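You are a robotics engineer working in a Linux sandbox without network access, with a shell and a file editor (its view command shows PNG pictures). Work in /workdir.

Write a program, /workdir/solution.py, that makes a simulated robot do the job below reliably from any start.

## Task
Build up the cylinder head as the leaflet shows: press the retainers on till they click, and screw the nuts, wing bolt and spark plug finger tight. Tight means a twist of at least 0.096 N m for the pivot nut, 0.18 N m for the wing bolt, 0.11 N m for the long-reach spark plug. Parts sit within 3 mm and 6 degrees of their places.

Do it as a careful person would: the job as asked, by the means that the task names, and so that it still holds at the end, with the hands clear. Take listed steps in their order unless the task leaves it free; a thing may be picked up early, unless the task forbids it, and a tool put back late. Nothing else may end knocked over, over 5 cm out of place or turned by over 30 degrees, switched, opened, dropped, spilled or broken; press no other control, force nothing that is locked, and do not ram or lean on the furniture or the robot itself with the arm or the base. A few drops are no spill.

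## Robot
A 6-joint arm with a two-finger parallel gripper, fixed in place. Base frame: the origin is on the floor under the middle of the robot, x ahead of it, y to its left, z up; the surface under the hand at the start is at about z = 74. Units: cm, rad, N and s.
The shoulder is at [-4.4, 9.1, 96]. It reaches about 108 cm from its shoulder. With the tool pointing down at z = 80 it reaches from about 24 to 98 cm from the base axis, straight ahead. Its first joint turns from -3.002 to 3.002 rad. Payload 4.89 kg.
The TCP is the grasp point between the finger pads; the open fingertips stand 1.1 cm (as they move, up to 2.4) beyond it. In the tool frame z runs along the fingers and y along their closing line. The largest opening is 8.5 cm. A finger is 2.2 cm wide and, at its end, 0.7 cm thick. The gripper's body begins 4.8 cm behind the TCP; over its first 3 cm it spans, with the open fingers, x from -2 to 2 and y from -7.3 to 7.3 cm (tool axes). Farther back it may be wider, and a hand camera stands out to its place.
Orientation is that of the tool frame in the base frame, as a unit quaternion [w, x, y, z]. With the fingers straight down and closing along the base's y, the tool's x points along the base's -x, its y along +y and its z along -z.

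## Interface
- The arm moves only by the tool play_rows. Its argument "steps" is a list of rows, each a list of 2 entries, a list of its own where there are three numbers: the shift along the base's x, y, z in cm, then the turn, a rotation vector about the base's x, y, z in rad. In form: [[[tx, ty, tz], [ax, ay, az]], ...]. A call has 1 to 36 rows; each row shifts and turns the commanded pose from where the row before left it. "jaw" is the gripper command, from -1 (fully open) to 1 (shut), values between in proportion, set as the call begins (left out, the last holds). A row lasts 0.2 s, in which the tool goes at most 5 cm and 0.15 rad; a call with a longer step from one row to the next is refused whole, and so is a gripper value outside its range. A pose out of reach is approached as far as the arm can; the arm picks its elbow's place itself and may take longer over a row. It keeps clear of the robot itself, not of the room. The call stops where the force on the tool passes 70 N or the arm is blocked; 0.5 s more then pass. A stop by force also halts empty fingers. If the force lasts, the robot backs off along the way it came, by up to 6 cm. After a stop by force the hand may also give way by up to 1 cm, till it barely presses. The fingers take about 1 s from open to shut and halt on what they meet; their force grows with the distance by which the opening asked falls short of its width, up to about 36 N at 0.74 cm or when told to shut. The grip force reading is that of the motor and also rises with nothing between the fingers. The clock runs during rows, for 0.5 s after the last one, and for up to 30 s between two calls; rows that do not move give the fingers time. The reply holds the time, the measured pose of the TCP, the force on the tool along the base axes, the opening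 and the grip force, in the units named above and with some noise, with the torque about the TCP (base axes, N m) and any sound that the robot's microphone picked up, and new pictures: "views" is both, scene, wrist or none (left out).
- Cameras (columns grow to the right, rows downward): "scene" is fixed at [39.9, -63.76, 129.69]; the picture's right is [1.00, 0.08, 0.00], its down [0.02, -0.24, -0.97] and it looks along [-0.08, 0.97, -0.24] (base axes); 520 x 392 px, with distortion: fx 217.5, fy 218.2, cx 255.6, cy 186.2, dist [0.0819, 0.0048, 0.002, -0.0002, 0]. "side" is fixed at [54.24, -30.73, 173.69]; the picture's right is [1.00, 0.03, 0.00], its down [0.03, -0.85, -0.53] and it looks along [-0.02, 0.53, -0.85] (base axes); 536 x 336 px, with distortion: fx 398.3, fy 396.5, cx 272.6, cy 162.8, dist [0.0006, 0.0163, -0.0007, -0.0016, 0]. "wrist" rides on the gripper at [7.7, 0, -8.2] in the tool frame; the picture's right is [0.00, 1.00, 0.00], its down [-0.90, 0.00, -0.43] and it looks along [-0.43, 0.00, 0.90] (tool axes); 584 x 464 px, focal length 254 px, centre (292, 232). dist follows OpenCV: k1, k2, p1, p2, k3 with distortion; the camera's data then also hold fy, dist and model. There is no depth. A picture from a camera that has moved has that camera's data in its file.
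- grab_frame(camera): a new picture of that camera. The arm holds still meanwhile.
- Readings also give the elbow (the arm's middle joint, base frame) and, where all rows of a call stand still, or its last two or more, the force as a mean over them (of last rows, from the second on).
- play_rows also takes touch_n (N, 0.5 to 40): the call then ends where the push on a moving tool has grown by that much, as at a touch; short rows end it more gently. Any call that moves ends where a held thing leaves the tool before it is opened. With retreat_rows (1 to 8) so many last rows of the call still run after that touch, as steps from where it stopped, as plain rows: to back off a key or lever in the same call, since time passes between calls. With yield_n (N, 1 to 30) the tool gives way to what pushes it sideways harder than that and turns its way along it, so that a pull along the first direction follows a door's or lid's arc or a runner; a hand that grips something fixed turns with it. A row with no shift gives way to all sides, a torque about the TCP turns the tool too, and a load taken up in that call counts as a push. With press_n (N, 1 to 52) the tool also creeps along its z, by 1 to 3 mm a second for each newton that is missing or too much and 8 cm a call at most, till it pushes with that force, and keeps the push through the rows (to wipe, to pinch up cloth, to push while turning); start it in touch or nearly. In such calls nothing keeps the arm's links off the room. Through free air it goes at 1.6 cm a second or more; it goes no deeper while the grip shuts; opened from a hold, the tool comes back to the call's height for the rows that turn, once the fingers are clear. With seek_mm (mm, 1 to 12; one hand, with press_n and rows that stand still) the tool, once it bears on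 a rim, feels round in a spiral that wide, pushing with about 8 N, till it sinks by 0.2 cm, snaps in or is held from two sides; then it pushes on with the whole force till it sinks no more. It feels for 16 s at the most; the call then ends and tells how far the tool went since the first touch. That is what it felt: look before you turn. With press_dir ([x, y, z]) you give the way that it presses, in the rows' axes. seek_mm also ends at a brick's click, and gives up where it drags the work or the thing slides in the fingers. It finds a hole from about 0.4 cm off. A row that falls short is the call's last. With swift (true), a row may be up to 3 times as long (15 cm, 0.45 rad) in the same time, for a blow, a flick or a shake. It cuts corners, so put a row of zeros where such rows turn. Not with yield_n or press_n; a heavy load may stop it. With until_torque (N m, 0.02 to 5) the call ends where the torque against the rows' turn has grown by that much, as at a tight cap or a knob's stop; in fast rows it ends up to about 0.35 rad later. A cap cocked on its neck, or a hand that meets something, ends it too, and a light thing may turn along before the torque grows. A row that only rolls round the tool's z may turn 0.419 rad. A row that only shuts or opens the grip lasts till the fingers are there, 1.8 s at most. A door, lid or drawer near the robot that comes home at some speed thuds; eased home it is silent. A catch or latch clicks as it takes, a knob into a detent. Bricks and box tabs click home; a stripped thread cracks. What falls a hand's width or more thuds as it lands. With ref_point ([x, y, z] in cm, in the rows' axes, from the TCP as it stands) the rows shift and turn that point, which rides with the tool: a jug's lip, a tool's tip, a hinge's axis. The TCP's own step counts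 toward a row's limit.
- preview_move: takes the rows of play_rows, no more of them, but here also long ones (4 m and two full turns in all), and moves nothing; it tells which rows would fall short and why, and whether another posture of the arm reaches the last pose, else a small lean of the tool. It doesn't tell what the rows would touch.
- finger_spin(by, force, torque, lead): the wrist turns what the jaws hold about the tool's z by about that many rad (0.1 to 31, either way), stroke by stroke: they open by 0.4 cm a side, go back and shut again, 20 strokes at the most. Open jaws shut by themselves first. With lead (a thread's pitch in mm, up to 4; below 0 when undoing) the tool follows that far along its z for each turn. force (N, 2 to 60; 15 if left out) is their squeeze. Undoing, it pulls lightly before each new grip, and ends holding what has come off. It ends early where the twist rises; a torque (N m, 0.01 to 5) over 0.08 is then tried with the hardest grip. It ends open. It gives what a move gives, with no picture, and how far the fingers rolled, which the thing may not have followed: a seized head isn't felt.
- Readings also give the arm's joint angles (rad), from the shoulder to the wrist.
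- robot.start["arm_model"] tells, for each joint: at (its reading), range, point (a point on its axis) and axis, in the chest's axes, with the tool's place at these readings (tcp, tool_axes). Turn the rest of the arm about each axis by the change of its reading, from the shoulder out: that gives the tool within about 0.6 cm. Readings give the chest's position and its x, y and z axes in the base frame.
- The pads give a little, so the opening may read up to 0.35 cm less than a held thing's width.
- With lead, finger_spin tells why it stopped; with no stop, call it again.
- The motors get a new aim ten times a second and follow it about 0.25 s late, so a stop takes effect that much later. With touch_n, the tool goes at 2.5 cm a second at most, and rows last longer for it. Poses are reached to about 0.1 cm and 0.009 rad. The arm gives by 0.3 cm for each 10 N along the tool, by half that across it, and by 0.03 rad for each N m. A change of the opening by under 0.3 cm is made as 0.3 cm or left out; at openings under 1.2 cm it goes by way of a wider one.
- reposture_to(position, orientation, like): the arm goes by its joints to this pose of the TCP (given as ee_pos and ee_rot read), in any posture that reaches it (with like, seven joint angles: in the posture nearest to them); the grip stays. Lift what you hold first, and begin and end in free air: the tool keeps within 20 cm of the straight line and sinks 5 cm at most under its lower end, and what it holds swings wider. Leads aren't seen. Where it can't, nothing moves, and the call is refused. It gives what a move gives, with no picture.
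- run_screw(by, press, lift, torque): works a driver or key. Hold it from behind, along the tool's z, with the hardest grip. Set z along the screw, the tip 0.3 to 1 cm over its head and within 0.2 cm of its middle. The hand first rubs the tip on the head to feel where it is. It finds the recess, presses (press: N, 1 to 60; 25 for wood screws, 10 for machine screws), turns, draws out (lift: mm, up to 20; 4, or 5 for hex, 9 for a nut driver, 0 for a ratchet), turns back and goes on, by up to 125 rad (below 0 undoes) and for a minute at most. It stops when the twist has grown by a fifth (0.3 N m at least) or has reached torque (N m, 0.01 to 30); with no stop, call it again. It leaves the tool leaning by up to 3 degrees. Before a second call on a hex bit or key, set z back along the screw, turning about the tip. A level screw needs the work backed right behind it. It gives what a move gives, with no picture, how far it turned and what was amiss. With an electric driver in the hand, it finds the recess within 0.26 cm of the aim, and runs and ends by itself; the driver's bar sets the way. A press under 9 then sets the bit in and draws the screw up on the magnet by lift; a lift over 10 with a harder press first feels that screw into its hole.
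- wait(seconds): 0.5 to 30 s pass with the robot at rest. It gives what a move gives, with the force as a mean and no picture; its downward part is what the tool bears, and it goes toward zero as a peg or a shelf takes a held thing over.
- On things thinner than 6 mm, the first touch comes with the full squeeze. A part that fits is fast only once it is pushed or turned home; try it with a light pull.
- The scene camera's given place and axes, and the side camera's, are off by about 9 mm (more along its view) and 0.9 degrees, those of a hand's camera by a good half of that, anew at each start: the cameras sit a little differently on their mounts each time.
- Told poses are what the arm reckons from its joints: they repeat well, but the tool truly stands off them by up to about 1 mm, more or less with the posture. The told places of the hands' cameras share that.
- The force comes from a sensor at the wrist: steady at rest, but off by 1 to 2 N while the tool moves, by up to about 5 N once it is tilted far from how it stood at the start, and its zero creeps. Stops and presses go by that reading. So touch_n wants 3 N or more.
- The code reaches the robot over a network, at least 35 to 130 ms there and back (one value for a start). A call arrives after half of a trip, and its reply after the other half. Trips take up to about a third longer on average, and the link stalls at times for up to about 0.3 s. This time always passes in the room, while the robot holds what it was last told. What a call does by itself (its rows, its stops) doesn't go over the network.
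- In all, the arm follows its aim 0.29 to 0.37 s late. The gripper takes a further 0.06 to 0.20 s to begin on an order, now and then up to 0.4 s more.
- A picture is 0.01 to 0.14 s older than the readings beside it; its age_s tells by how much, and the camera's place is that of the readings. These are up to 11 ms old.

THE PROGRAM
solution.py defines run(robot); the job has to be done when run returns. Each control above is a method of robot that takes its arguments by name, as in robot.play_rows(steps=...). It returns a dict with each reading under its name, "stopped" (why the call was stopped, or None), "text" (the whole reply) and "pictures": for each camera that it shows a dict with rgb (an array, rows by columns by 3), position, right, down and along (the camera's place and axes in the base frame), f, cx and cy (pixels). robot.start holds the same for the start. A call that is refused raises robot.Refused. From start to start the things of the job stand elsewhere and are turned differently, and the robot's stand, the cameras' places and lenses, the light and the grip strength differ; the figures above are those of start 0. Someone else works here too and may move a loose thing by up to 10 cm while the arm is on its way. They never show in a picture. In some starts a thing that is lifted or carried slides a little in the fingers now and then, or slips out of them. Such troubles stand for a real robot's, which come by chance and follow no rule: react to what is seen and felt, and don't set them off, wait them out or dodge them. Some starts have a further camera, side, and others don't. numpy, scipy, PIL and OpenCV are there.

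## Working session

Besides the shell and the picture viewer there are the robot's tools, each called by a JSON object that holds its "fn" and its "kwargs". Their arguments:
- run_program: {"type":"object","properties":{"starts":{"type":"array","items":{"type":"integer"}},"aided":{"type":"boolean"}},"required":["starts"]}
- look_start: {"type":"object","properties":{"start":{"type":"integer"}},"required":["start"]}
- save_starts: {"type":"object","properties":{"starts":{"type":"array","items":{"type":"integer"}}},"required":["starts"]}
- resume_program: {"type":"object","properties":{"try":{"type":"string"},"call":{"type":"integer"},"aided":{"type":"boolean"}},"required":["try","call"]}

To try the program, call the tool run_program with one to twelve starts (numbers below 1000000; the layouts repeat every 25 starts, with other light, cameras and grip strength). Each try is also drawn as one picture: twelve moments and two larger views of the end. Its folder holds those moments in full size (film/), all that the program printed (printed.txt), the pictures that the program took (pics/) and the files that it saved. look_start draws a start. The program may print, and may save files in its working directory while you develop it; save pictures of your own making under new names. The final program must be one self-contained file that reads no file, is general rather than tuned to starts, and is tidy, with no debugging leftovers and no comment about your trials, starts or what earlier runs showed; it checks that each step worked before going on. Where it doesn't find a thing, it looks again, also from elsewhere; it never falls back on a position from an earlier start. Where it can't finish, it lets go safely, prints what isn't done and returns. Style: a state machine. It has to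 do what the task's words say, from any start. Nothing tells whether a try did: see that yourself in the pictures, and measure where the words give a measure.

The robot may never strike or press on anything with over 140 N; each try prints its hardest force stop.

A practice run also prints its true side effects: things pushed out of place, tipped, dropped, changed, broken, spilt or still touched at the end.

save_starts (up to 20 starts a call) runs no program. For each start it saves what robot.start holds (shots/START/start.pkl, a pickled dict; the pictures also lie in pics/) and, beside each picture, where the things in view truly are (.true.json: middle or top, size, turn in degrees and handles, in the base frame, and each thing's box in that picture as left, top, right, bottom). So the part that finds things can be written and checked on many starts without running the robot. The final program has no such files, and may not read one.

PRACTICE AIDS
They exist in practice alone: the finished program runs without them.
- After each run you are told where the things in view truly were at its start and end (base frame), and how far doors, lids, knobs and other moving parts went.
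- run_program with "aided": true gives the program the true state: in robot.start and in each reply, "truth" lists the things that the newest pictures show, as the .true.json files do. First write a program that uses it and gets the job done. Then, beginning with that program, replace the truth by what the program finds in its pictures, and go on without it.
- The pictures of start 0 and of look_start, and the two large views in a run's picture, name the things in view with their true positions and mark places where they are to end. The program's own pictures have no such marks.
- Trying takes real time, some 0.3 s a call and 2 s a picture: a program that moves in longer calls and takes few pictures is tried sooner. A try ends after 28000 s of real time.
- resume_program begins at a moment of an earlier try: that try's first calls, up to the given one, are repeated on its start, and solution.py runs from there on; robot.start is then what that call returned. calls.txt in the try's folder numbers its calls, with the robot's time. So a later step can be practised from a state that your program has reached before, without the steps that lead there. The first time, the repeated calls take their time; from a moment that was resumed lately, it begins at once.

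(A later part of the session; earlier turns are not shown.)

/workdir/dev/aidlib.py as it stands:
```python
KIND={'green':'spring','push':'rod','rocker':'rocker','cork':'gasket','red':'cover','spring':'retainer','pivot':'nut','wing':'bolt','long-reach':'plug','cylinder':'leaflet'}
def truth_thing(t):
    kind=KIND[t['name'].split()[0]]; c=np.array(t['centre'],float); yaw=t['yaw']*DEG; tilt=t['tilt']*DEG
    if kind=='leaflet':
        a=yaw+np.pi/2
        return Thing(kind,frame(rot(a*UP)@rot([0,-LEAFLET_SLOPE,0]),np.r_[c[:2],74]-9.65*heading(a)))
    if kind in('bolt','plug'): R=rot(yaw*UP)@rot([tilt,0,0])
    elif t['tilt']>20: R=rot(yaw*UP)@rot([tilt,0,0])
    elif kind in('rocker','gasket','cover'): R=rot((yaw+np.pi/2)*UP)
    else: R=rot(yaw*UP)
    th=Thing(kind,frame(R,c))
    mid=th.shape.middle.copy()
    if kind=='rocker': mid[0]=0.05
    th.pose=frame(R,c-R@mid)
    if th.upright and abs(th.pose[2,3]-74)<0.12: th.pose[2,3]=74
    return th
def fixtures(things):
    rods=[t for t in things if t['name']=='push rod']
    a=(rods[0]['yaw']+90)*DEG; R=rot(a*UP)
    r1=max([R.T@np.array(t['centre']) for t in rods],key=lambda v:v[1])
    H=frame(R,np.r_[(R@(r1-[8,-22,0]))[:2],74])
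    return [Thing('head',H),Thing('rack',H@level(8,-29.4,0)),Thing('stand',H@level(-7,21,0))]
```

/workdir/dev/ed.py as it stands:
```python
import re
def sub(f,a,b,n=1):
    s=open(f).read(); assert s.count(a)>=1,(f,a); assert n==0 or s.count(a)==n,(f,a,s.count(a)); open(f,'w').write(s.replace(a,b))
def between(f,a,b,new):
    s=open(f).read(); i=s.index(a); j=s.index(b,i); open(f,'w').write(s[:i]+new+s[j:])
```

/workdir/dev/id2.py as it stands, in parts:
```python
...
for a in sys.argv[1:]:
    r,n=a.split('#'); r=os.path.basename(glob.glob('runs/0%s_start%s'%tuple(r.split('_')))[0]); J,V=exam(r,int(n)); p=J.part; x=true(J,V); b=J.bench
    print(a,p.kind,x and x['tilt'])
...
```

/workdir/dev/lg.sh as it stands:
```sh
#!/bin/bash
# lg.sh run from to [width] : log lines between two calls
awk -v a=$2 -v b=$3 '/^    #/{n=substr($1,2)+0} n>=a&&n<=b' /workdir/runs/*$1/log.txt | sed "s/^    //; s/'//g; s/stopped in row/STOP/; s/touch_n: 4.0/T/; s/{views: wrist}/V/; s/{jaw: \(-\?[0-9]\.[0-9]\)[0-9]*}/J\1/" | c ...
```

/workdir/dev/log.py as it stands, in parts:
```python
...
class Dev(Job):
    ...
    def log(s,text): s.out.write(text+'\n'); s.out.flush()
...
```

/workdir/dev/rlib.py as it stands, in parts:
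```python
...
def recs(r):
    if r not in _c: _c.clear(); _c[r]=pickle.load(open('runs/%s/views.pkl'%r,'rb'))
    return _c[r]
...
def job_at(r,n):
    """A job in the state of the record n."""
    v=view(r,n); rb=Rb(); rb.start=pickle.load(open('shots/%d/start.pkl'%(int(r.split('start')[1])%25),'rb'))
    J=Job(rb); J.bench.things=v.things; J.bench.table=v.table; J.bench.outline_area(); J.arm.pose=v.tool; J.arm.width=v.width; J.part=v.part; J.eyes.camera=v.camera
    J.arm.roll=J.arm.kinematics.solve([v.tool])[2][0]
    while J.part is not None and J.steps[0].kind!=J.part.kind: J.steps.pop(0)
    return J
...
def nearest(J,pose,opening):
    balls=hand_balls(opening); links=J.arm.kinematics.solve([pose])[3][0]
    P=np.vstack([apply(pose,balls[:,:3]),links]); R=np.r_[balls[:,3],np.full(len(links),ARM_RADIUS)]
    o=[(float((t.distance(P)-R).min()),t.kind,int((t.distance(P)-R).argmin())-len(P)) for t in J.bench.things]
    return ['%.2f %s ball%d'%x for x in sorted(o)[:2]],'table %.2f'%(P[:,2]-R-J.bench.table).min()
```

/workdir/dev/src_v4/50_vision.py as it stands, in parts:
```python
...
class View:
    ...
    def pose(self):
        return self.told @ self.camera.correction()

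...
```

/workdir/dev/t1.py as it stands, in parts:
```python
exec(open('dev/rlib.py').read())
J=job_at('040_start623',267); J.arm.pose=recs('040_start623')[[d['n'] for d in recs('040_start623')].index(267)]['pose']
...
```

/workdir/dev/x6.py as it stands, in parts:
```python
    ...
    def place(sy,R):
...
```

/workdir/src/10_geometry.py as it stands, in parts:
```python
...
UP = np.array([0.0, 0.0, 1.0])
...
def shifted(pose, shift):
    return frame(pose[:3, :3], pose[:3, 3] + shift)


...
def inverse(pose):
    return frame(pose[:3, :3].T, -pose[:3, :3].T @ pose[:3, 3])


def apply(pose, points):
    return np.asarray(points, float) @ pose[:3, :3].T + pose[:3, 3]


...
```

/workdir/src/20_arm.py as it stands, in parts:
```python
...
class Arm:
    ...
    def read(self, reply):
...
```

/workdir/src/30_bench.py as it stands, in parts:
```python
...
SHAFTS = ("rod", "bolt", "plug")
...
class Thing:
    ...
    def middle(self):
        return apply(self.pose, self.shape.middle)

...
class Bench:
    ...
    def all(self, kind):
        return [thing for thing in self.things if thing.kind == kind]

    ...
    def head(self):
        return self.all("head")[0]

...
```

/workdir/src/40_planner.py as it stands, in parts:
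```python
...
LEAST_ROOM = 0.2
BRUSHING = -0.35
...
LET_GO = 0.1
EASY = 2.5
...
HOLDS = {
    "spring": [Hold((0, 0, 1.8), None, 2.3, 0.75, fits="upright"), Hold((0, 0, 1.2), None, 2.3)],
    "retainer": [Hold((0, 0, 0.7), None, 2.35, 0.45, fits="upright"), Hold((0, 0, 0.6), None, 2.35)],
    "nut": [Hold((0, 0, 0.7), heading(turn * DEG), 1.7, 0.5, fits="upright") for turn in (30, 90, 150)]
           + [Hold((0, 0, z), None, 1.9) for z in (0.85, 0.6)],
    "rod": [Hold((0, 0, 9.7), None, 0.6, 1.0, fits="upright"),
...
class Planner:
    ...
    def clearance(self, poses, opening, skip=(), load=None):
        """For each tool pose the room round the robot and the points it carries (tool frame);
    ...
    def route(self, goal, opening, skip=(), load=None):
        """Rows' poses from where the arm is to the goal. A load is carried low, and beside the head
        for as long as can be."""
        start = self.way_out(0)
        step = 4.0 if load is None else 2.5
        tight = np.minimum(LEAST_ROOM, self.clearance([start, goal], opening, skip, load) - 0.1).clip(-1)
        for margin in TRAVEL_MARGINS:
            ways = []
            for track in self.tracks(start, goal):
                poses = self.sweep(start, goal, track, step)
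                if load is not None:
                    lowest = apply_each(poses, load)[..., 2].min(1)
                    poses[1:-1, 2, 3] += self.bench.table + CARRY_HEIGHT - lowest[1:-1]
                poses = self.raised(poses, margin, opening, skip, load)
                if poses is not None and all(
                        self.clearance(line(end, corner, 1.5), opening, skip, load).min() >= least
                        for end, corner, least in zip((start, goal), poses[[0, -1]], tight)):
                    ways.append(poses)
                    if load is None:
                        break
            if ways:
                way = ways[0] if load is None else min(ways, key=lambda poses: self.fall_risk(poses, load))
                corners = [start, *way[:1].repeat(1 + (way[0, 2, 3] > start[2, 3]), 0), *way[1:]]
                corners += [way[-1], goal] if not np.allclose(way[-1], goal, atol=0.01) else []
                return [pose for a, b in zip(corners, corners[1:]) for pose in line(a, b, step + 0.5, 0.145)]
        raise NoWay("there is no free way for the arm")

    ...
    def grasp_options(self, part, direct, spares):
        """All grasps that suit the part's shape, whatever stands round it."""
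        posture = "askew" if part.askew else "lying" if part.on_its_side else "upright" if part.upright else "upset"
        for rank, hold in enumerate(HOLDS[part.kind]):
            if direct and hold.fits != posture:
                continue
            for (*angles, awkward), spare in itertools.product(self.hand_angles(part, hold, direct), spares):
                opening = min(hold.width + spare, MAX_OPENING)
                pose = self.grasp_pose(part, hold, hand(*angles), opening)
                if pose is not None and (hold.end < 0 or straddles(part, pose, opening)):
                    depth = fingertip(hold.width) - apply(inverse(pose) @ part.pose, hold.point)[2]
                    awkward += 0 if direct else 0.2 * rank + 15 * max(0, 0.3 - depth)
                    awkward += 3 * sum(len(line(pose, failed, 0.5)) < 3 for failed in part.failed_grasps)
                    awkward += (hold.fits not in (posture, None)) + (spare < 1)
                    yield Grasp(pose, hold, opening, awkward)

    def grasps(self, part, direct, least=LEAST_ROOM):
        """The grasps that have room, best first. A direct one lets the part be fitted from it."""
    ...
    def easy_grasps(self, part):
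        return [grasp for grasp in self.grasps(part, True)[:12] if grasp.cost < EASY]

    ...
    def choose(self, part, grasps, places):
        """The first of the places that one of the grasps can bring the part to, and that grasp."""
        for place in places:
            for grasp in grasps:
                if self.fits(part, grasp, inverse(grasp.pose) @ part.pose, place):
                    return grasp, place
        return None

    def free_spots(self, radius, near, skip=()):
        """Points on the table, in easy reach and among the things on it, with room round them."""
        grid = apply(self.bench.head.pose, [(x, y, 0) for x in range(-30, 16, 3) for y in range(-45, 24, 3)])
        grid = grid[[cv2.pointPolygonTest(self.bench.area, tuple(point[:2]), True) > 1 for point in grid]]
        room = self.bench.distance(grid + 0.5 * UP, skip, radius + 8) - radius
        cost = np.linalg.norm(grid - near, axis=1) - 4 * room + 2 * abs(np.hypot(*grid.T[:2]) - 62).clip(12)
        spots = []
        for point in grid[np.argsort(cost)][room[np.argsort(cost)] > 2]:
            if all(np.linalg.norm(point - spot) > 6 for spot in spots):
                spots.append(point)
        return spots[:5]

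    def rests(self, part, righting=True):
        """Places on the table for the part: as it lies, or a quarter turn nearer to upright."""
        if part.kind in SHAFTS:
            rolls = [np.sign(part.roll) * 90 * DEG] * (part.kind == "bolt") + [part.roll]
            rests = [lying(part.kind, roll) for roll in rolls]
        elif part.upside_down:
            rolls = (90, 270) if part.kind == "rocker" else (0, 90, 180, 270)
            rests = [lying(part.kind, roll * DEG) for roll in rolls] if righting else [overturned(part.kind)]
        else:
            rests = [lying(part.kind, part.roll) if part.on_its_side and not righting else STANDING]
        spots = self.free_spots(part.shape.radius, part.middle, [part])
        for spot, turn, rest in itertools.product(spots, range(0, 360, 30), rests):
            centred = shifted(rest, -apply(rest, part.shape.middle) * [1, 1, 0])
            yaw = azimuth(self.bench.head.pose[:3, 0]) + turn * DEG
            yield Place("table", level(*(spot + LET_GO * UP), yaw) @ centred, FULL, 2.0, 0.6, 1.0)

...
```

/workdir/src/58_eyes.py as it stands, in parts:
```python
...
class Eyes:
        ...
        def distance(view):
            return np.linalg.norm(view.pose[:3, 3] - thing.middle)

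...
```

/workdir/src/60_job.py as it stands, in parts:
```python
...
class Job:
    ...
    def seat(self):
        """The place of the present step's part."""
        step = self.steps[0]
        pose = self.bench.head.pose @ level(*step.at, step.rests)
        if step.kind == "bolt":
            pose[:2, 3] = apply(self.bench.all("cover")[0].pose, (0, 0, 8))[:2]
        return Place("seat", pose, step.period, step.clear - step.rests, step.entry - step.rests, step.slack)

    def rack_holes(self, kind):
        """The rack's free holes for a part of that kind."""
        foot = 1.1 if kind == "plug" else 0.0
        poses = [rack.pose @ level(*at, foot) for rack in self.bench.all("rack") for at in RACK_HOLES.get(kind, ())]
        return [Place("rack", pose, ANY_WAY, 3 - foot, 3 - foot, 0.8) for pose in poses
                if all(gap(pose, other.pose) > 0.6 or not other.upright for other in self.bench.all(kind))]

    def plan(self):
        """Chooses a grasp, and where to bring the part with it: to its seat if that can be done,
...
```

```bash
cd /workdir && cat > dev/t2.py <<'EOF'
exec(open('dev/rlib.py').read())
def nxt(r,n): return [d['n'] for d in recs(r) if d['n']>n][0]
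for a in sys.argv[1:]:
    r,n=a.split('#'); r=os.path.basename(glob.glob('runs/0%s_start%s'%tuple(r.split('_')))[0])
    J=job_at(r,nxt(r,int(n))); p=J.part; P=J.planner; H=inverse(J.bench.head.pose)
    p.askew='askew' in [l for l in open('runs/%s/log.txt'%r) if l.startswith('IDENT #%s '%n)][0]
    print(a,p.kind,p.askew,apply(H,p.middle),'axes',(H@p.pose)[:3,0],(H@p.pose)[:3,2],'r %.0f'%np.hypot(*p.middle[:2]))
    for direct in (True,False):
      for least in (LEAST_ROOM,BRUSHING):
        opts=list(P.grasp_options(p,direct,(1.6,.8) if least>0 else (.55,))); g=P.grasps(p,direct,least)
        print('  direct',direct,least,'options',collections.Counter(HOLDS[p.kind].index(x.hold) for x in opts),'ok',[(HOLDS[p.kind].index(x.hold),round(np.degrees(np.arccos(-x.pose[2,2]))),round(x.cost,1)) for x in g[:8]],len(g))
    t0=time.time()
    try: J.plan(); print('  plan',J.place.name,HOLDS[p.kind].index(J.grasp.hold),'%.1fs'%(time.time()-t0))
    except Setback as e: print('  ',e,'%.1fs'%(time.time()-t0))
EOF
grep -h -B2 "cannot be taken" runs/041_start701/log.txt runs/041_start703/log.txt | grep IDENT; python dev/t2.py 41_700#516 41_708#1040
```

```text
IDENT #549 0.52  err (-0.09,0.18,0.04) tilt 90/90
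IDENT #559 0.56  err (-0.02,-0.00,0.03) tilt 90/90
IDENT #569 0.58  err (0.15,-0.08,0.04) tilt 90/90
IDENT #579 0.55  err (0.14,-0.08,0.04) tilt 90/90
IDENT #363 0.59  err (0.12,-0.10,0.02) tilt 90/90
IDENT #373 0.64  err (0.11,-0.07,0.02) tilt 90/90
41_700#516 rocker False [17.21  4.28  0.74] axes [0.04 1.   0.  ] [ 0. -0. -1.] r 84
  direct True 0.2 options Counter() ok [] 0
  direct True -0.35 options Counter() ok [] 0
  direct False 0.2 options Counter({0: 36, 1: 36, 3: 36}) ok [(3, 12, np.float64(3.0)), (3, 12, np.float64(4.0))] 2
  direct False -0.35 options Counter({0: 18, 1: 18, 3: 18}) ok [(3, 12, np.float64(4.0)), (3, 0, np.float64(5.2))] 2
   the rocker arm cannot be taken where it is 10.6s
41_708#1040 gasket True [-9.52 14.88  0.95] axes [-0.22  0.98  0.  ] [-0.12 -0.03  0.99] r 52
  direct True 0.2 options Counter() ok [] 0
  direct True -0.35 options Counter() ok [] 0
  direct False 0.2 options Counter({0: 36, 1: 36}) ok [(1, 0, np.float64(1.2)), (1, 0, np.float64(1.2)), (0, 12, np.float64(1.9)), (1, 12, np.float64(2.0)), (1, 12, np.float64(2.0)), (0, 12, np.float64(1.9)), (1, 0, np.float64(2.2)), (1, 12, 2.0)] 34
  direct False -0.35 options Counter({0: 18, 1: 18}) ok [(1, 0, np.float64(2.2)), (1, 0, np.float64(2.2)), (0, 12, np.float64(2.8)), (1, 12, np.float64(3.0)), (1, 12, np.float64(3.0)), (0, 12, np.float64(2.8)), (1, 12, 3.0), (1, 12, np.float64(3.0))] 19
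   the cover gasket cannot be taken where it is 0.1s
```

```bash
cd /workdir && grep -n -B12 -A6 "fasten(retainer)" runs/041_start703/log.txt | cut -d- -f2- | sed "s/'//g" | cut -c1-170; echo; grep -B8 -A3 "no room to look" runs/041_start701/log.txt | cut -c1-150; echo;  grep -B13 -A16 "did not close on the pivot" runs/041_start723/log.txt | grep -v views | cut -c1-130
```

```text
    #197 t539 n15 {touch_n: 4.0} p(63.64,-12.59,89.93) w1.12 f(0.30,-0.50,1.50) tq0.01 r0.07 stopped in row 13: the force on the tool chan 
    #198 t540 n4  p(63.64,-12.59,89.92) w1.12 f(-0.20,-0.11,5.40) tq-0.01 r0.07  
    #199 t542 n4  p(63.62,-12.62,89.91) w1.12 f(-1.22,0.80,12.10) tq0.02 r0.07  
    #200 t544 n4  p(63.62,-12.62,89.90) w1.12 f(-2.60,1.21,16.88) tq0.03 r0.07  
    #201 t545 n4  p(63.61,-12.62,89.90) w1.12 f(-3.93,1.84,23.59) tq0.03 r0.07  
    #202 t547 n4  p(63.61,-12.62,89.90) w1.12 f(-4.72,2.24,27.94) tq0.02 r0.07  
    #203 t548 n4  p(63.61,-12.63,89.90) w1.12 f(-5.91,2.81,34.52) tq0.04 r0.07  
    #204 t550 n4  p(63.61,-12.63,89.90) w1.15 f(-6.76,3.22,39.09) tq0.03 r0.07  
    #205 t551 n4  p(63.61,-12.63,89.89) w1.15 f(-7.89,3.85,45.63) tq0.04 r0.07  
    #206 t554 n4  p(63.61,-12.68,89.72) w2.40 f(-8.72,3.61,49.53) tq0.05 r0.07  
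    #207 t555 n4  p(63.60,-12.71,89.88) w1.09 f(-8.76,2.64,56.37) tq0.00 r0.08  
    #208 t557 n9  p(63.60,-12.57,91.26) w1.12 f(-0.10,-0.20,0.30) tq0.00 r0.07 stopped in row 6: the held thing left the too 
265:NOTE fasten(retainer): the part slipped out of the fingers
== recover #208 retainer cpu 51
    #209 t558 n1 {jaw: 0.548235294117647} p(63.61,-12.57,91.26) w1.92 f(-0.27,-0.44,0.33) tq0.00 r0.07  
    #210 t560 n8  p(63.60,-12.57,96.24) w1.92 f(0.60,0.10,-0.20) tq0.00 r0.07  
== check #210 retainer cpu 51
    #211 t566 n26 {jaw: -1.0} p(63.62,-12.56,100.05) w8.51 f(0.40,-0.20,0.00) tq-0.01 r2.36  
    #212 t567 n1 {views: wrist} p(63.62,-12.56,100.06) w8.51 f(0.38,-0.19,0.05) tq-0.02 r2.36  

DROP bolt 0/31 from (8.78,-2.88,9.56) lands [('(8.08,-2.88,0.70)', 85)]
NOTE put(bolt): dropped
== recover #1177 bolt cpu 197
== recover #1177 bolt cpu 197
    #1178 t3076 n1 {'jaw': 0.4611764705882353} p(80.62,-24.42,85.76) w2.29 f(0.16,0.05,-0.85) tq0.00 r1.21  
    #1179 t3078 n8  p(80.64,-24.43,90.75) w2.29 f(0.30,0.40,-1.10) tq0.01 r1.21  
== search #1179 bolt cpu 197
NOTE search bolt
NOTE search(bolt): there is no room to look from
== recover #1179 bolt cpu 225
    #1180 t3108 n1 {'jaw': 0.27294117647058824} p(80.63,-24.43,90.75) w3.07 f(0.10,0.45,-0.88) tq0.03 r1.21  
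    #1181 t3110 n8  p(79.70,-24.16,95.78) w3.07 f(-0.10,0.20,-1.00) tq0.01 r1.21  

    #750 t1960 n28 {'jaw': -1.0} p(73.32,-34.21,82.88) w8.52 f(1.30,-0.50,-0.90) tq0.00 r-0.21  
CONF nut True like 0.92 moved(-0.02,-0.01,0.00) err (0.10,0.04,0.08) tilt 0/0
== fetch #751 nut cpu 172
PLAN nut -> seat hold 0 tilt 0 open 3.3 cost 0.0 cpu 0.1
    #752 t1963 n5 {'jaw': 0.22352941176470598} p(66.31,-30.98,81.78) w3.28 f(1.30,-0.60,-1.20) tq-0.01 r0.05  
CONF nut True like 0.39 moved(0.01,-0.00,0.01) err (0.11,0.04,0.09) tilt 0/0
PLAN nut -> seat hold 0 tilt 0 open 3.3 cost 0.0 cpu 0.1
    #754 t1966 n5 {'jaw': 0.22352941176470598} p(66.33,-30.97,81.77) w3.28 f(1.70,-0.90,-1.10) tq-0.01 r0.07  
    #755 t1969 n11 {'touch_n': 4.0} p(66.29,-30.94,77.75) w3.28 f(1.00,-0.70,-1.00) tq0.02 r0.06  
    #756 t1971 n7 {'touch_n': 4.0} p(66.25,-30.95,76.67) w3.28 f(1.50,-0.80,-1.00) tq0.01 r0.06  
    #757 t1973 n1 {'jaw': 1.0} p(66.25,-30.96,76.67) w0.00 f(1.64,-0.60,-1.03) tq0.00 r0.06  
NOTE fetch(nut): the fingers did not close on the pivot nut
== recover #757 nut cpu 172
    #758 t1974 n1 {'jaw': 0.8117647058823529} p(66.25,-30.96,76.67) w0.80 f(1.65,-0.60,-1.06) tq0.01 r0.06  
    #759 t1976 n8  p(66.25,-30.95,81.73) w0.80 f(1.30,-1.00,-1.60) tq-0.02 r0.06  
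== examine #759 nut cpu 172
    #760 t1982 n24 {'jaw': -1.0} p(65.71,-31.20,85.93) w8.52 f(1.60,-0.60,-1.20) tq-0.01 r2.11  
    #762 t1987 n20 {'jaw': -1.0} p(66.53,-31.59,82.89) w8.52 f(1.10,-0.70,-0.40) tq0.01 r0.54  
    #764 t1993 n19 {'jaw': -1.0} p(66.96,-30.75,85.95) w8.52 f(1.30,-1.20,-1.40) tq-0.01 r-1.01  
    #766 t1999 n21 {'jaw': -1.0} p(66.05,-30.29,82.93) w8.52 f(1.40,-0.50,-0.90) tq0.02 r-2.59  
IDENT #767 0.00  err (7.81,4.94,0.09) tilt 0/0
== search #767 nut cpu 173
NOTE search nut
    #768 t2006 n23 {'jaw': -1.0} p(43.89,0.20,96.36) w8.52 f(1.50,-0.70,-1.20) tq0.00 r-0.36  
```

```bash
cd /workdir && python dev/t2.py 41_701#549 41_701#579 41_703#363 | cut -c1-220; grep -A12 "STOCK gasket\|ASKEW" runs/040_start614/log.txt | grep -v "^    #\|^==" | head -8 | cut -c1-150; grep -h "snap" runs/04[01]_*/log.txt | sed 's/.*f(\([^)]*\)).*/\1/' | awk -F, '{printf "%.0f ", $3}'; echo; dev/lg.sh 041_start703 186 197 140 | grep -v "^=="; dev/lg.sh 041_start703 218 236 140 | grep -v "^=="
```

```text
41_701#549 rod False [ -9.11 -13.41   0.33] axes [ 0.  0. -1.] [ 0.92 -0.39  0.  ] r 70
  direct True 0.2 options Counter({1: 20}) ok [] 0
  direct True -0.35 options Counter({1: 10}) ok [] 0
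  direct False 0.2 options Counter({1: 36, 2: 36, 3: 36, 4: 36, 5: 36, 6: 36, 7: 36}) ok [(4, 0, np.float64(2.1)), (5, 0, np.float64(2.3)), (4, 0, np.float64(2.1)), (6, 0, np.float64(2.5)), (5, 0, np.float64(2.3)), (6, 0
  direct False -0.35 options Counter({1: 18, 2: 18, 3: 18, 4: 18, 5: 18, 6: 18, 7: 18}) ok [(4, 0, np.float64(3.2)), (5, 0, np.float64(3.4)), (4, 0, np.float64(3.2)), (2, 0, np.float64(3.5)), (6, 0, np.float64(3.6)), (5,
   the push rod cannot be taken where it is 1.3s
41_701#579 rod False [ -8.89 -13.66   0.33] axes [ 0.01  0.02 -1.  ] [ 0.93 -0.38  0.  ] r 71
  direct True 0.2 options Counter({1: 20}) ok [] 0
  direct True -0.35 options Counter({1: 10}) ok [] 0
  direct False 0.2 options Counter({1: 36, 2: 36, 3: 36, 4: 36, 5: 36, 6: 36, 7: 36}) ok [(4, 0, np.float64(2.1)), (5, 0, np.float64(2.3)), (6, 0, np.float64(2.5)), (4, 0, np.float64(2.1)), (5, 0, np.float64(2.3)), (6, 0
  direct False -0.35 options Counter({1: 18, 2: 18, 3: 18, 4: 18, 5: 18, 6: 18, 7: 18}) ok [(4, 0, np.float64(3.2)), (5, 0, np.float64(3.4)), (6, 0, np.float64(3.6)), (2, 0, np.float64(3.6)), (4, 0, np.float64(3.2)), (5,
   the push rod cannot be taken where it is 1.3s
41_703#363 rod False [-20.59   4.99   0.33] axes [-0.02 -0.01 -1.  ] [-0.5   0.87  0.  ] r 41
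  direct True 0.2 options Counter({1: 20}) ok [] 0
  direct True -0.35 options Counter({1: 10}) ok [] 0
  direct False 0.2 options Counter({1: 36, 2: 36, 3: 36, 4: 36, 5: 36, 6: 36, 7: 36}) ok [(1, 0, np.float64(1.5)), (2, 0, np.float64(1.7)), (3, 0, np.float64(1.9)), (1, 0, np.float64(1.5)), (4, 0, np.float64(2.1)), (2, 0
  direct False -0.35 options Counter({1: 18, 2: 18, 3: 18, 4: 18, 5: 18, 6: 18, 7: 18}) ok [(1, 0, np.float64(2.6)), (2, 0, np.float64(2.8)), (3, 0, np.float64(3.0)), (1, 0, np.float64(2.6)), (4, 0, np.float64(3.2)), (2,
   the push rod cannot be taken where it is 3.4s
STOCK gasket 0.82 (23.69,60.17,75.48); cover 0.75 (30.09,82.91,77.93); head 0.69 (44.66,48.68,81.91); rack 0.74 (69.60,34.88,75.42); stand 0.00 (23.69
TABLE 73.92 -> 74.01 head (43.18,50.16,74.00) yaw 45.01 cam (0.01,0.55,0.17,-0.15,0.01,-0.32)
--
ASKEW 0.80 err -
IDENT #574 0.86  err -
PLAN gasket -> seat hold 0 tilt 0 open 2.3 cost 0.1 cpu 0.0
21 21 22 22 19 30 24 19 22 19 20 31 14 27 29 28 24 30 13 19 26 26 24 20 18 27 31 11 
#186 t512 n1  p(42.78,-16.35,76.70) w2.30 f(-0.60,-0.37,0.55) tq0.01 r-0.24  
#187 t514 n8 {touch_n: 15} p(42.74,-16.35,80.70) w2.30 f(0.20,-0.20,0.20) tq0.00 r-0.24  
#188 t522 n28  p(63.60,-12.64,94.19) w2.30 f(0.30,-0.30,-0.20) tq0.00 r0.08  
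#189 t522 n1 V p(63.61,-12.66,94.18) w2.30 f(0.13,-0.22,-0.08) tq0.00 r0.08  
HAND retainer change(0.01,-0.00,0.01) rot(0.00,0.02,0.00) prior-err (-0.01,-0.05,0.04) tilt 0/0 err (-0.00,-0.06,0.05) tilt 0/0
#190 t525 n9 {T} p(63.72,-12.56,90.88) w2.30 f(0.10,-0.10,-0.10) tq0.00 r0.08  
#191 t526 n3 {T} p(63.55,-12.64,90.45) w2.30 f(0.00,-0.60,0.00) tq0.01 r0.07  
#192 t530 n19 {touch_n: 9.0} p(63.62,-12.62,89.01) w2.30 f(0.10,-0.20,1.00) tq0.01 r0.07 STOP 18: the force on the tool chan 
INS retainer seat calls 4 d(-0.01,-0.01,0.16)
#193 t532 n1 J0.2 p(63.61,-12.62,89.01) w3.07 f(-0.04,-0.34,0.59) tq0.03 r0.07  
#194 t533 n5  p(63.60,-12.55,92.50) w3.14 f(0.20,-0.30,-0.10) tq-0.01 r0.07  
#195 t535 n1 J0.7 p(63.60,-12.55,92.51) w1.09 f(0.22,-0.18,-0.13) tq-0.01 r0.07  
#196 t536 n2  p(63.61,-12.56,90.90) w1.09 f(0.40,0.00,0.80) tq0.01 r0.07  
#197 t539 n15 {T} p(63.64,-12.59,89.93) w1.12 f(0.30,-0.50,1.50) tq0.01 r0.07 STOP 13: the force on the tool chan 
#218 t584 n1 V p(63.58,-12.65,100.04) w8.51 f(0.10,-0.42,0.42) tq0.00 r-2.35  
INSP retainer like 0.72 off(0.01,0.00,0.11) rot(-0.00,-0.04,-0.00) err (0.02,0.01,0.01) tilt 0/0 truth [63.6, -12.6, 86.8] y39 t0
NOTE check(retainer): the spring retainer is not fast
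#219 t585 n1 J-1.0 p(63.58,-12.64,100.04) w8.51 f(0.09,-0.40,0.42) tq0.00 r-2.35  
#220 t587 n8  p(63.56,-12.66,105.03) w8.51 f(0.20,-0.70,0.00) tq-0.01 r-2.35  
#221 t589 n1 J0.7 p(63.56,-12.66,105.03) w1.09 f(0.29,-0.60,0.09) tq0.00 r-2.35  
#222 t593 n15  p(63.57,-12.55,90.98) w1.09 f(0.00,-0.30,0.40) tq0.00 r-2.36  
#223 t596 n15 {T} p(63.59,-12.57,89.77) w1.09 f(0.00,-0.20,1.30) tq0.02 r-2.36 STOP 13: the force on the tool chan 
#224 t598 n4  p(63.65,-12.56,89.78) w1.09 f(-0.83,0.06,5.47) tq0.02 r-2.36  
#225 t599 n4  p(63.66,-12.57,89.77) w1.09 f(-2.34,0.54,11.82) tq0.00 r-2.36  
#226 t601 n4  p(63.66,-12.57,89.76) w1.09 f(-3.42,1.19,16.56) tq0.01 r-2.36  
#227 t602 n4  p(63.66,-12.57,89.75) w1.12 f(-4.64,1.82,23.03) tq0.00 r-2.36  
#228 t604 n4  p(63.64,-12.54,89.65) w1.12 f(-5.66,2.52,26.20) tq0.01 r-2.35  [heard: snap]
#229 t606 n9  p(63.61,-12.53,94.53) w1.09 f(0.00,-0.70,-0.60) tq0.01 r-2.36  
#230 t608 n6 J-1.0 p(63.67,-12.65,100.03) w8.51 f(-0.10,0.10,-0.10) tq0.00 r-2.35  
#231 t609 n1 V p(63.67,-12.65,100.03) w8.51 f(-0.11,0.25,-0.11) tq0.00 r-2.35  
#232 t614 n19 J-1.0 p(63.59,-12.59,100.03) w8.51 f(-0.20,0.00,0.30) tq0.00 r-0.79  
#233 t615 n1 V p(63.59,-12.59,100.03) w8.51 f(-0.25,-0.03,0.46) tq0.00 r-0.79  
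#234 t619 n19 J-1.0 p(63.59,-12.58,100.04) w8.51 f(0.00,-0.60,0.20) tq0.01 r0.78  
#235 t620 n1 V p(63.59,-12.59,100.04) w8.51 f(-0.02,-0.62,0.15) tq0.01 r0.78  
#236 t625 n19 J-1.0 p(63.59,-12.59,100.03) w8.51 f(0.00,0.00,0.80) tq0.01 r2.36  
```

```bash
cd /workdir && cat > dev/t3.py <<'EOF'
exec(open('dev/t2.py').read().split("for a in sys")[0])
a=sys.argv[1]; r,n=a.split('#'); r=os.path.basename(glob.glob('runs/0%s_start%s'%tuple(r.split('_')))[0])
J=job_at(r,nxt(r,int(n))); p=J.part; P=J.planner; H=inverse(J.bench.head.pose)
print([apply(H,s)[:2] for s in P.free_spots(p.shape.radius,p.middle,[p])])
g=P.grasps(p,False); goals=[J.seat()]+J.rack_holes(p.kind); former=p.pose
for righting in (True,False):
  out=[]
  for place in list(P.rests(p,righting))[:24]:
    f=P.choose(p,g,[place]); s='-'
    if f:
        p.pose=shifted(place.pose,-LET_GO*UP); e=P.grasps(p,True); s='%d/%s'%(len(e),['%.1f'%x.cost for x in e[:2]]); s+='+' if P.choose(p,P.easy_grasps(p),goals) else ''
        if not p.upright and p.kind not in SHAFTS:
            g2=P.grasps(p,False); s+=' g2 %d %s'%(len(g2),[bool(P.choose(p,g2,[q])) for q in list(P.rests(p))[:24]].count(True))
        p.pose=former
    out.append(s)
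  print(out)
EOF
python dev/t3.py 41_701#549;  python dev/t3.py 41_703#363; python dev/t3.py 41_700#516; python dev/t3.py 41_708#1040
```

```text
[array([ -3., -30.])]
["4/['4.7', '4.8']", "2/['6.3', '7.3']", "4/['3.7', '4.7']", "4/['3.7', '4.7']", "2/['4.7', '5.7']", "4/['3.7', '4.7']", "4/['3.7', '4.7']", "4/['3.7', '4.7']", "4/['3.7', '4.7']", "4/['3.7', '4.7']", "2/['3.7', '4.7']", "4/['3.7', '4.7']"]
["4/['4.7', '4.8']", "2/['6.3', '7.3']", "4/['3.7', '4.7']", "4/['3.7', '4.7']", "2/['4.7', '5.7']", "4/['3.7', '4.7']", "4/['3.7', '4.7']", "4/['3.7', '4.7']", "4/['3.7', '4.7']", "4/['3.7', '4.7']", "2/['3.7', '4.7']", "4/['3.7', '4.7']"]
[array([-15.,  -9.]), array([-15., -15.]), array([ -9., -21.]), array([ -6., -39.])]
['0/[]', '0/[]', "2/['3.7', '4.7']", "4/['3.7', '4.7']", "4/['3.7', '4.7']", "4/['3.7', '4.7']", "4/['3.7', '4.7']", "4/['3.7', '4.7']", "4/['3.7', '4.7']", "4/['3.7', '4.7']", "2/['3.7', '4.7']", "2/['3.7', '4.7']", "4/['3.7', '4.7']", "2/['3.7', '4.7']", "2/['3.7', '4.7']", "4/['3.7', '4.7']", "2/['4.7', '5.7']", "4/['3.7', '4.7']", "4/['3.7', '4.7']", "4/['3.7', '4.7']", "4/['3.7', '4.7']", "4/['3.7', '4.7']", "2/['3.7', '4.7']", "2/['3.7', '4.7']"]
['0/[]', '0/[]', "2/['3.7', '4.7']", "4/['3.7', '4.7']", "4/['3.7', '4.7']", "4/['3.7', '4.7']", "4/['3.7', '4.7']", "4/['3.7', '4.7']", "4/['3.7', '4.7']", "4/['3.7', '4.7']", "2/['3.7', '4.7']", "2/['3.7', '4.7']", "4/['3.7', '4.7']", "2/['3.7', '4.7']", "2/['3.7', '4.7']", "4/['3.7', '4.7']", "2/['4.7', '5.7']", "4/['3.7', '4.7']", "4/['3.7', '4.7']", "4/['3.7', '4.7']", "4/['3.7', '4.7']", "4/['3.7', '4.7']", "2/['3.7', '4.7']", "2/['3.7', '4.7']"]
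[array([ 9., 15.]), array([ 12., -15.]), array([ -3., -33.])]
['-', '-', '-', '-', '-', '-', '-', '-', '-', '-', '-', '-', '-', '-', '-', '-', '-', '-', '-', '-', '-', '-', '-', '-']
['0/[] g2 42 0', '0/[] g2 63 0', '0/[] g2 46 0', '0/[] g2 48 0', '0/[] g2 72 0', '0/[] g2 66 0', '0/[] g2 42 0', '0/[] g2 64 0', '0/[] g2 49 0', '-', '0/[] g2 72 0', '0/[] g2 66 0', '0/[] g2 52 0', '0/[] g2 62 0', '0/[] g2 58 0', '0/[] g2 66 0', '0/[] g2 52 0', '0/[] g2 38 0', '0/[] g2 52 0', '0/[] g2 60 0', '-', '0/[] g2 66 0', '0/[] g2 52 0', '0/[] g2 38 0']
[]
[]
[]
```

```bash
cd /workdir && cat >> dev/t3.py <<'EOF'
if len(sys.argv)>2:
    place=list(P.rests(p))[int(sys.argv[2])]; p.pose=shifted(place.pose,-LET_GO*UP); print(p.pose[:3,3],p.bottom,J.bench.table)
    for x in P.grasp_options(p,True,(1.6,)): print('tilt %.0f'%np.degrees(np.arccos(-x.pose[2,2])),x.cost,P.clearance([x.pose],x.opening,[p]),nearest(J,x.pose,x.opening))
EOF
python dev/t3.py 41_701#549 3 | tail -n +4
```

```text
[ 68.01 -55.24  74.28] 74.005 74.05937363519513
tilt 16 3.5 [0.66] (['0.83 rod ball-198', '4.26 rod ball-47'], 'table 0.06')
tilt 16 4.5 [0.66] (['0.83 rod ball-112', '1.35 head ball-12'], 'table 0.06')
```

```bash
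cd /workdir && python - <<'EOF'
exec(open('dev/ed.py').read())
f='src/40_planner.py'
between(f,'    def free_spots','    def rests','''    def free_spots(self, radius, near, skip=()):
        """Points on the table, in easy reach and among the things on it, with room round them."""
        grid = apply(self.bench.head.pose, [(x, y, 0) for x in range(-30, 16, 2) for y in range(-46, 25, 2)])
        grid = grid[[cv2.pointPolygonTest(self.bench.area, tuple(point[:2]), True) > 1 for point in grid]]
        grid[:, 2] = self.bench.table
        room = self.bench.distance(grid + 0.5 * UP, skip, radius + 8) - radius
        cost = np.linalg.norm(grid - near, axis=1) - 4 * room + 2 * abs(np.hypot(*grid.T[:2]) - 62).clip(12)
        spots = []
        for k in np.argsort(cost + 100 * (room < 2)):
            if room[k] > 0.3 and all(np.linalg.norm(grid[k] - spot) > 6 for spot in spots):
                spots.append(grid[k])
        return spots[:5]

''')
sub(f,'''        posture = "askew" if part.askew else "lying" if part.on_its_side else "upright" if part.upright else "upset"
''','''        posture = "lying" if part.on_its_side else "upright" if part.upright else "upset"
''')
sub(f,'''                    awkward += 0 if direct else 0.2 * rank + 15 * max(0, 0.3 - depth)
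''','''                    awkward += EASY * part.askew if direct else 0.2 * rank + 15 * max(0, 0.3 - depth)
''')
sub(f,'opening, skip, load) - 0.1).clip(-1)','opening, skip, load) - 0.1).clip(-3)')
EOF
python dev/t3.py 41_701#549 | head -2;  python dev/t3.py 41_700#516; python dev/t3.py 41_708#1040; python dev/t2.py 41_700#516 41_708#1040 41_701#549 41_703#363 | grep -v direct
```

```text
[array([ -8., -28.]), array([ -2., -30.]), array([ 4., 14.]), array([12., 12.]), array([14.,  6.])]
["4/['2.8', '3.7']", "14/['0.2', '0.7']+", "8/['0.7', '1.7']+", "16/['0.2', '0.7']+", "6/['1.7', '2.7']+", "16/['0.2', '0.7']+", "16/['0.2', '0.7']+", "16/['0.2', '0.7']+", "16/['0.2', '0.7']+", "12/['0.7', '1.7']+", "4/['2.8', '3.7']", "8/['2.8', '3.8']", "2/['4.7', '5.7']", '0/[]', "4/['3.7', '4.7']", "10/['0.7', '1.0']+", "6/['1.7', '2.7']+", "16/['0.2', '0.7']+", "16/['0.2', '0.7']+", "16/['0.2', '0.7']+", "16/['0.2', '0.7']+", "4/['3.7', '4.7']", "2/['3.7', '4.7']", "4/['3.7', '4.7']"]
[array([ 8., 16.]), array([12., 10.]), array([ -2., -32.]), array([12.,  2.]), array([ 2., 14.])]
['-', '-', '-', '-', '-', '-', '-', '-', '-', '-', '-', '-', '-', '-', '-', '-', '-', '-', '-', '-', '-', '-', '-', '-']
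['0/[] g2 40 0', '0/[] g2 64 0', '0/[] g2 44 0', '0/[] g2 35 0', '0/[] g2 68 0', '0/[] g2 64 0', '0/[] g2 40 0', '0/[] g2 64 0', '0/[] g2 48 0', '-', '0/[] g2 68 0', '0/[] g2 64 0', '0/[] g2 28 0', '0/[] g2 46 0', '0/[] g2 48 0', '0/[] g2 36 0', '0/[] g2 70 0', '0/[] g2 60 0', '0/[] g2 28 0', '0/[] g2 46 0', '0/[] g2 50 0', '-', '0/[] g2 68 0', '0/[] g2 59 0']
[array([ -2., -22.])]
["8/['0.1', '0.1']+", "6/['0.1', '0.1']+", "6/['0.1', '0.1']+", "4/['0.1', '0.1']+", "8/['0.1', '0.1']+", "8/['0.1', '0.1']+", "8/['0.1', '0.1']+", "6/['0.1', '0.1']+", "6/['0.1', '0.1']+", "4/['0.1', '0.1']+", "8/['0.1', '0.1']+", "8/['0.1', '0.1']+"]
["8/['0.1', '0.1']+", "6/['0.1', '0.1']+", "6/['0.1', '0.1']+", "4/['0.1', '0.1']+", "8/['0.1', '0.1']+", "8/['0.1', '0.1']+", "8/['0.1', '0.1']+", "6/['0.1', '0.1']+", "6/['0.1', '0.1']+", "4/['0.1', '0.1']+", "8/['0.1', '0.1']+", "8/['0.1', '0.1']+"]
41_700#516 rocker False [17.21  4.28  0.74] axes [0.04 1.   0.  ] [ 0. -0. -1.] r 84
   the rocker arm cannot be taken where it is 14.0s
41_708#1040 gasket True [-9.52 14.88  0.95] axes [-0.22  0.98  0.  ] [-0.12 -0.03  0.99] r 52
  plan table 1 0.1s
41_701#549 rod False [ -9.11 -13.41   0.33] axes [ 0.  0. -1.] [ 0.92 -0.39  0.  ] r 70
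  plan table 4 0.4s
41_703#363 rod False [-20.59   4.99   0.33] axes [-0.02 -0.01 -1.  ] [-0.5   0.87  0.  ] r 41
  plan table 1 0.4s
```

```bash
cd /workdir && cat > dev/t4.py <<'EOF'
exec(open('dev/t2.py').read().split("for a in sys")[0])
r='041_start700'; J=job_at(r,nxt(r,516)); p=J.part; P=J.planner; H=inverse(J.bench.head.pose)
for k in (1,4,30):
  place=list(P.rests(p,False))[k]; p.pose=shifted(place.pose,-LET_GO*UP)
  G=[x for x in P.grasps(p,False) if x.hold is HOLDS['rocker'][3]]
  print(apply(H,p.middle),[(round(np.degrees(np.arcsin(x.pose[2,0]))),round(x.cost,1)) for x in G])
  for x in P.grasp_options(p,False,(1.6,)):
    if x.hold is HOLDS['rocker'][3] and abs(x.pose[2,0])>.5:
        held=inverse(x.pose)@p.pose; best=None
        for q in list(P.rests(p))[:48]:
            if q.pose[2,:3]@held[2,:3]<-.15:
                t=q.pose@inverse(held); c=P.clearance([t],x.release,[p])[0]
                if best is None or c>best[0]: best=c,t
        print('  lean %.0f'%np.degrees(np.arcsin(x.pose[2,0])),P.clearance([x.pose],x.opening,[p]),best and ('%.2f'%best[0],'lean %.0f'%np.degrees(np.arcsin(best[1][2,0])),nearest(J,best[1],x.release)[1]))
EOF
python dev/t4.py
```

```text
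[ 8.   16.    0.71] [(0, np.float64(1.7)), (0, np.float64(1.7)), (0, np.float64(2.7)), (-12, np.float64(3.0)), (12, np.float64(3.0)), (0, np.float64(2.7)), (12, np.float64(3.0)), (-12, np.float64(4.0)), (12, np.float64(4.0)), (-24, np.float64(4.1)), (-12, np.float64(3.8)), (24, np.float64(4.4)), (12, np.float64(4.0)), (24, np.float64(4.1)), (-36, np.float64(5.0)), (-24, np.float64(5.1)), (24, np.float64(5.1)), (-12, np.float64(4.8)), (36, np.float64(5.0)), (24, np.float64(5.1)), (-36, np.float64(6.0)), (36, np.float64(6.0)), (48, np.float64(7.3)), (48, np.float64(7.9))]
  lean 36 [-0.43] ('-3.15', 'lean -54', 'table -3.15')
  lean -36 [1.07] ('-0.01', 'lean 54', 'table -0.61')
  lean 48 [-2.15] ('-0.07', 'lean -42', 'table -0.32')
  lean 58 [-2.91] ('0.56', 'lean -32', 'table -0.04')
  lean 36 [1.07] ('-3.15', 'lean -54', 'table -3.15')
  lean -36 [-2.21] ('-0.01', 'lean 54', 'table -0.61')
  lean 48 [0.58] ('-0.07', 'lean -42', 'table -0.32')
  lean 58 [-0.29] ('0.56', 'lean -32', 'table -0.04')
[ 8.   16.    0.71] [(0, np.float64(1.7)), (0, np.float64(1.7)), (0, np.float64(2.7)), (12, np.float64(3.0)), (0, np.float64(2.7)), (12, np.float64(3.0)), (-12, np.float64(3.0)), (12, np.float64(4.0)), (24, np.float64(4.1)), (12, np.float64(4.0)), (-12, np.float64(4.0)), (24, np.float64(4.1)), (-24, np.float64(4.1)), (24, np.float64(5.1)), (24, np.float64(5.1)), (-24, np.float64(5.1))]
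  lean 36 [-0.33] ('-3.15', 'lean -54', 'table -3.15')
  lean -36 [-0.29] ('-0.01', 'lean 54', 'table -0.61')
  lean 48 [-1.21] ('-0.07', 'lean -42', 'table -0.32')
  lean 58 [-2.65] ('0.56', 'lean -32', 'table -0.04')
  lean 36 [-0.29] ('-3.15', 'lean -54', 'table -3.15')
  lean -36 [-1.53] ('-0.01', 'lean 54', 'table -0.61')
  lean 48 [-1.27] ('-0.07', 'lean -42', 'table -0.32')
  lean 58 [-99.] ('0.56', 'lean -32', 'table -0.04')
[ -2.   -32.     0.71] [(0, np.float64(1.6)), (0, np.float64(1.6)), (0, np.float64(2.6)), (-12, np.float64(3.0)), (12, np.float64(3.0)), (0, np.float64(2.7)), (12, np.float64(3.0)), (-12, np.float64(3.0)), (-12, np.float64(4.0)), (12, np.float64(4.0)), (-24, np.float64(4.1)), (24, np.float64(4.1)), (12, np.float64(4.0)), (-12, np.float64(4.0)), (24, np.float64(4.1)), (-24, np.float64(4.1)), (36, np.float64(5.0)), (-24, np.float64(5.1)), (24, np.float64(5.1)), (36, np.float64(5.0)), (-36, np.float64(5.0)), (24, np.float64(5.1)), (-24, np.float64(5.1)), (48, np.float64(5.9)), (36, np.float64(6.0)), (48, np.float64(5.9)), (36, np.float64(6.0)), (-36, np.float64(6.0)), (48, np.float64(6.9)), (48, np.float64(6.9)), (58, np.float64(7.8)), (58, np.float64(8.8))]
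  lean 36 [1.15] ('-3.15', 'lean -54', 'table -3.15')
  lean -36 [1.15] ('-0.01', 'lean 54', 'table -0.61')
  lean 48 [1.08] ('-0.07', 'lean -42', 'table -0.32')
  lean 58 [0.37] ('0.56', 'lean -32', 'table -0.04')
  lean 36 [1.15] ('-3.15', 'lean -54', 'table -3.15')
  lean -36 [-0.08] ('-0.01', 'lean 54', 'table -0.61')
  lean 48 [0.89] ('-0.07', 'lean -42', 'table -0.32')
  lean 58 [-2.] ('0.56', 'lean -32', 'table -0.04')
```

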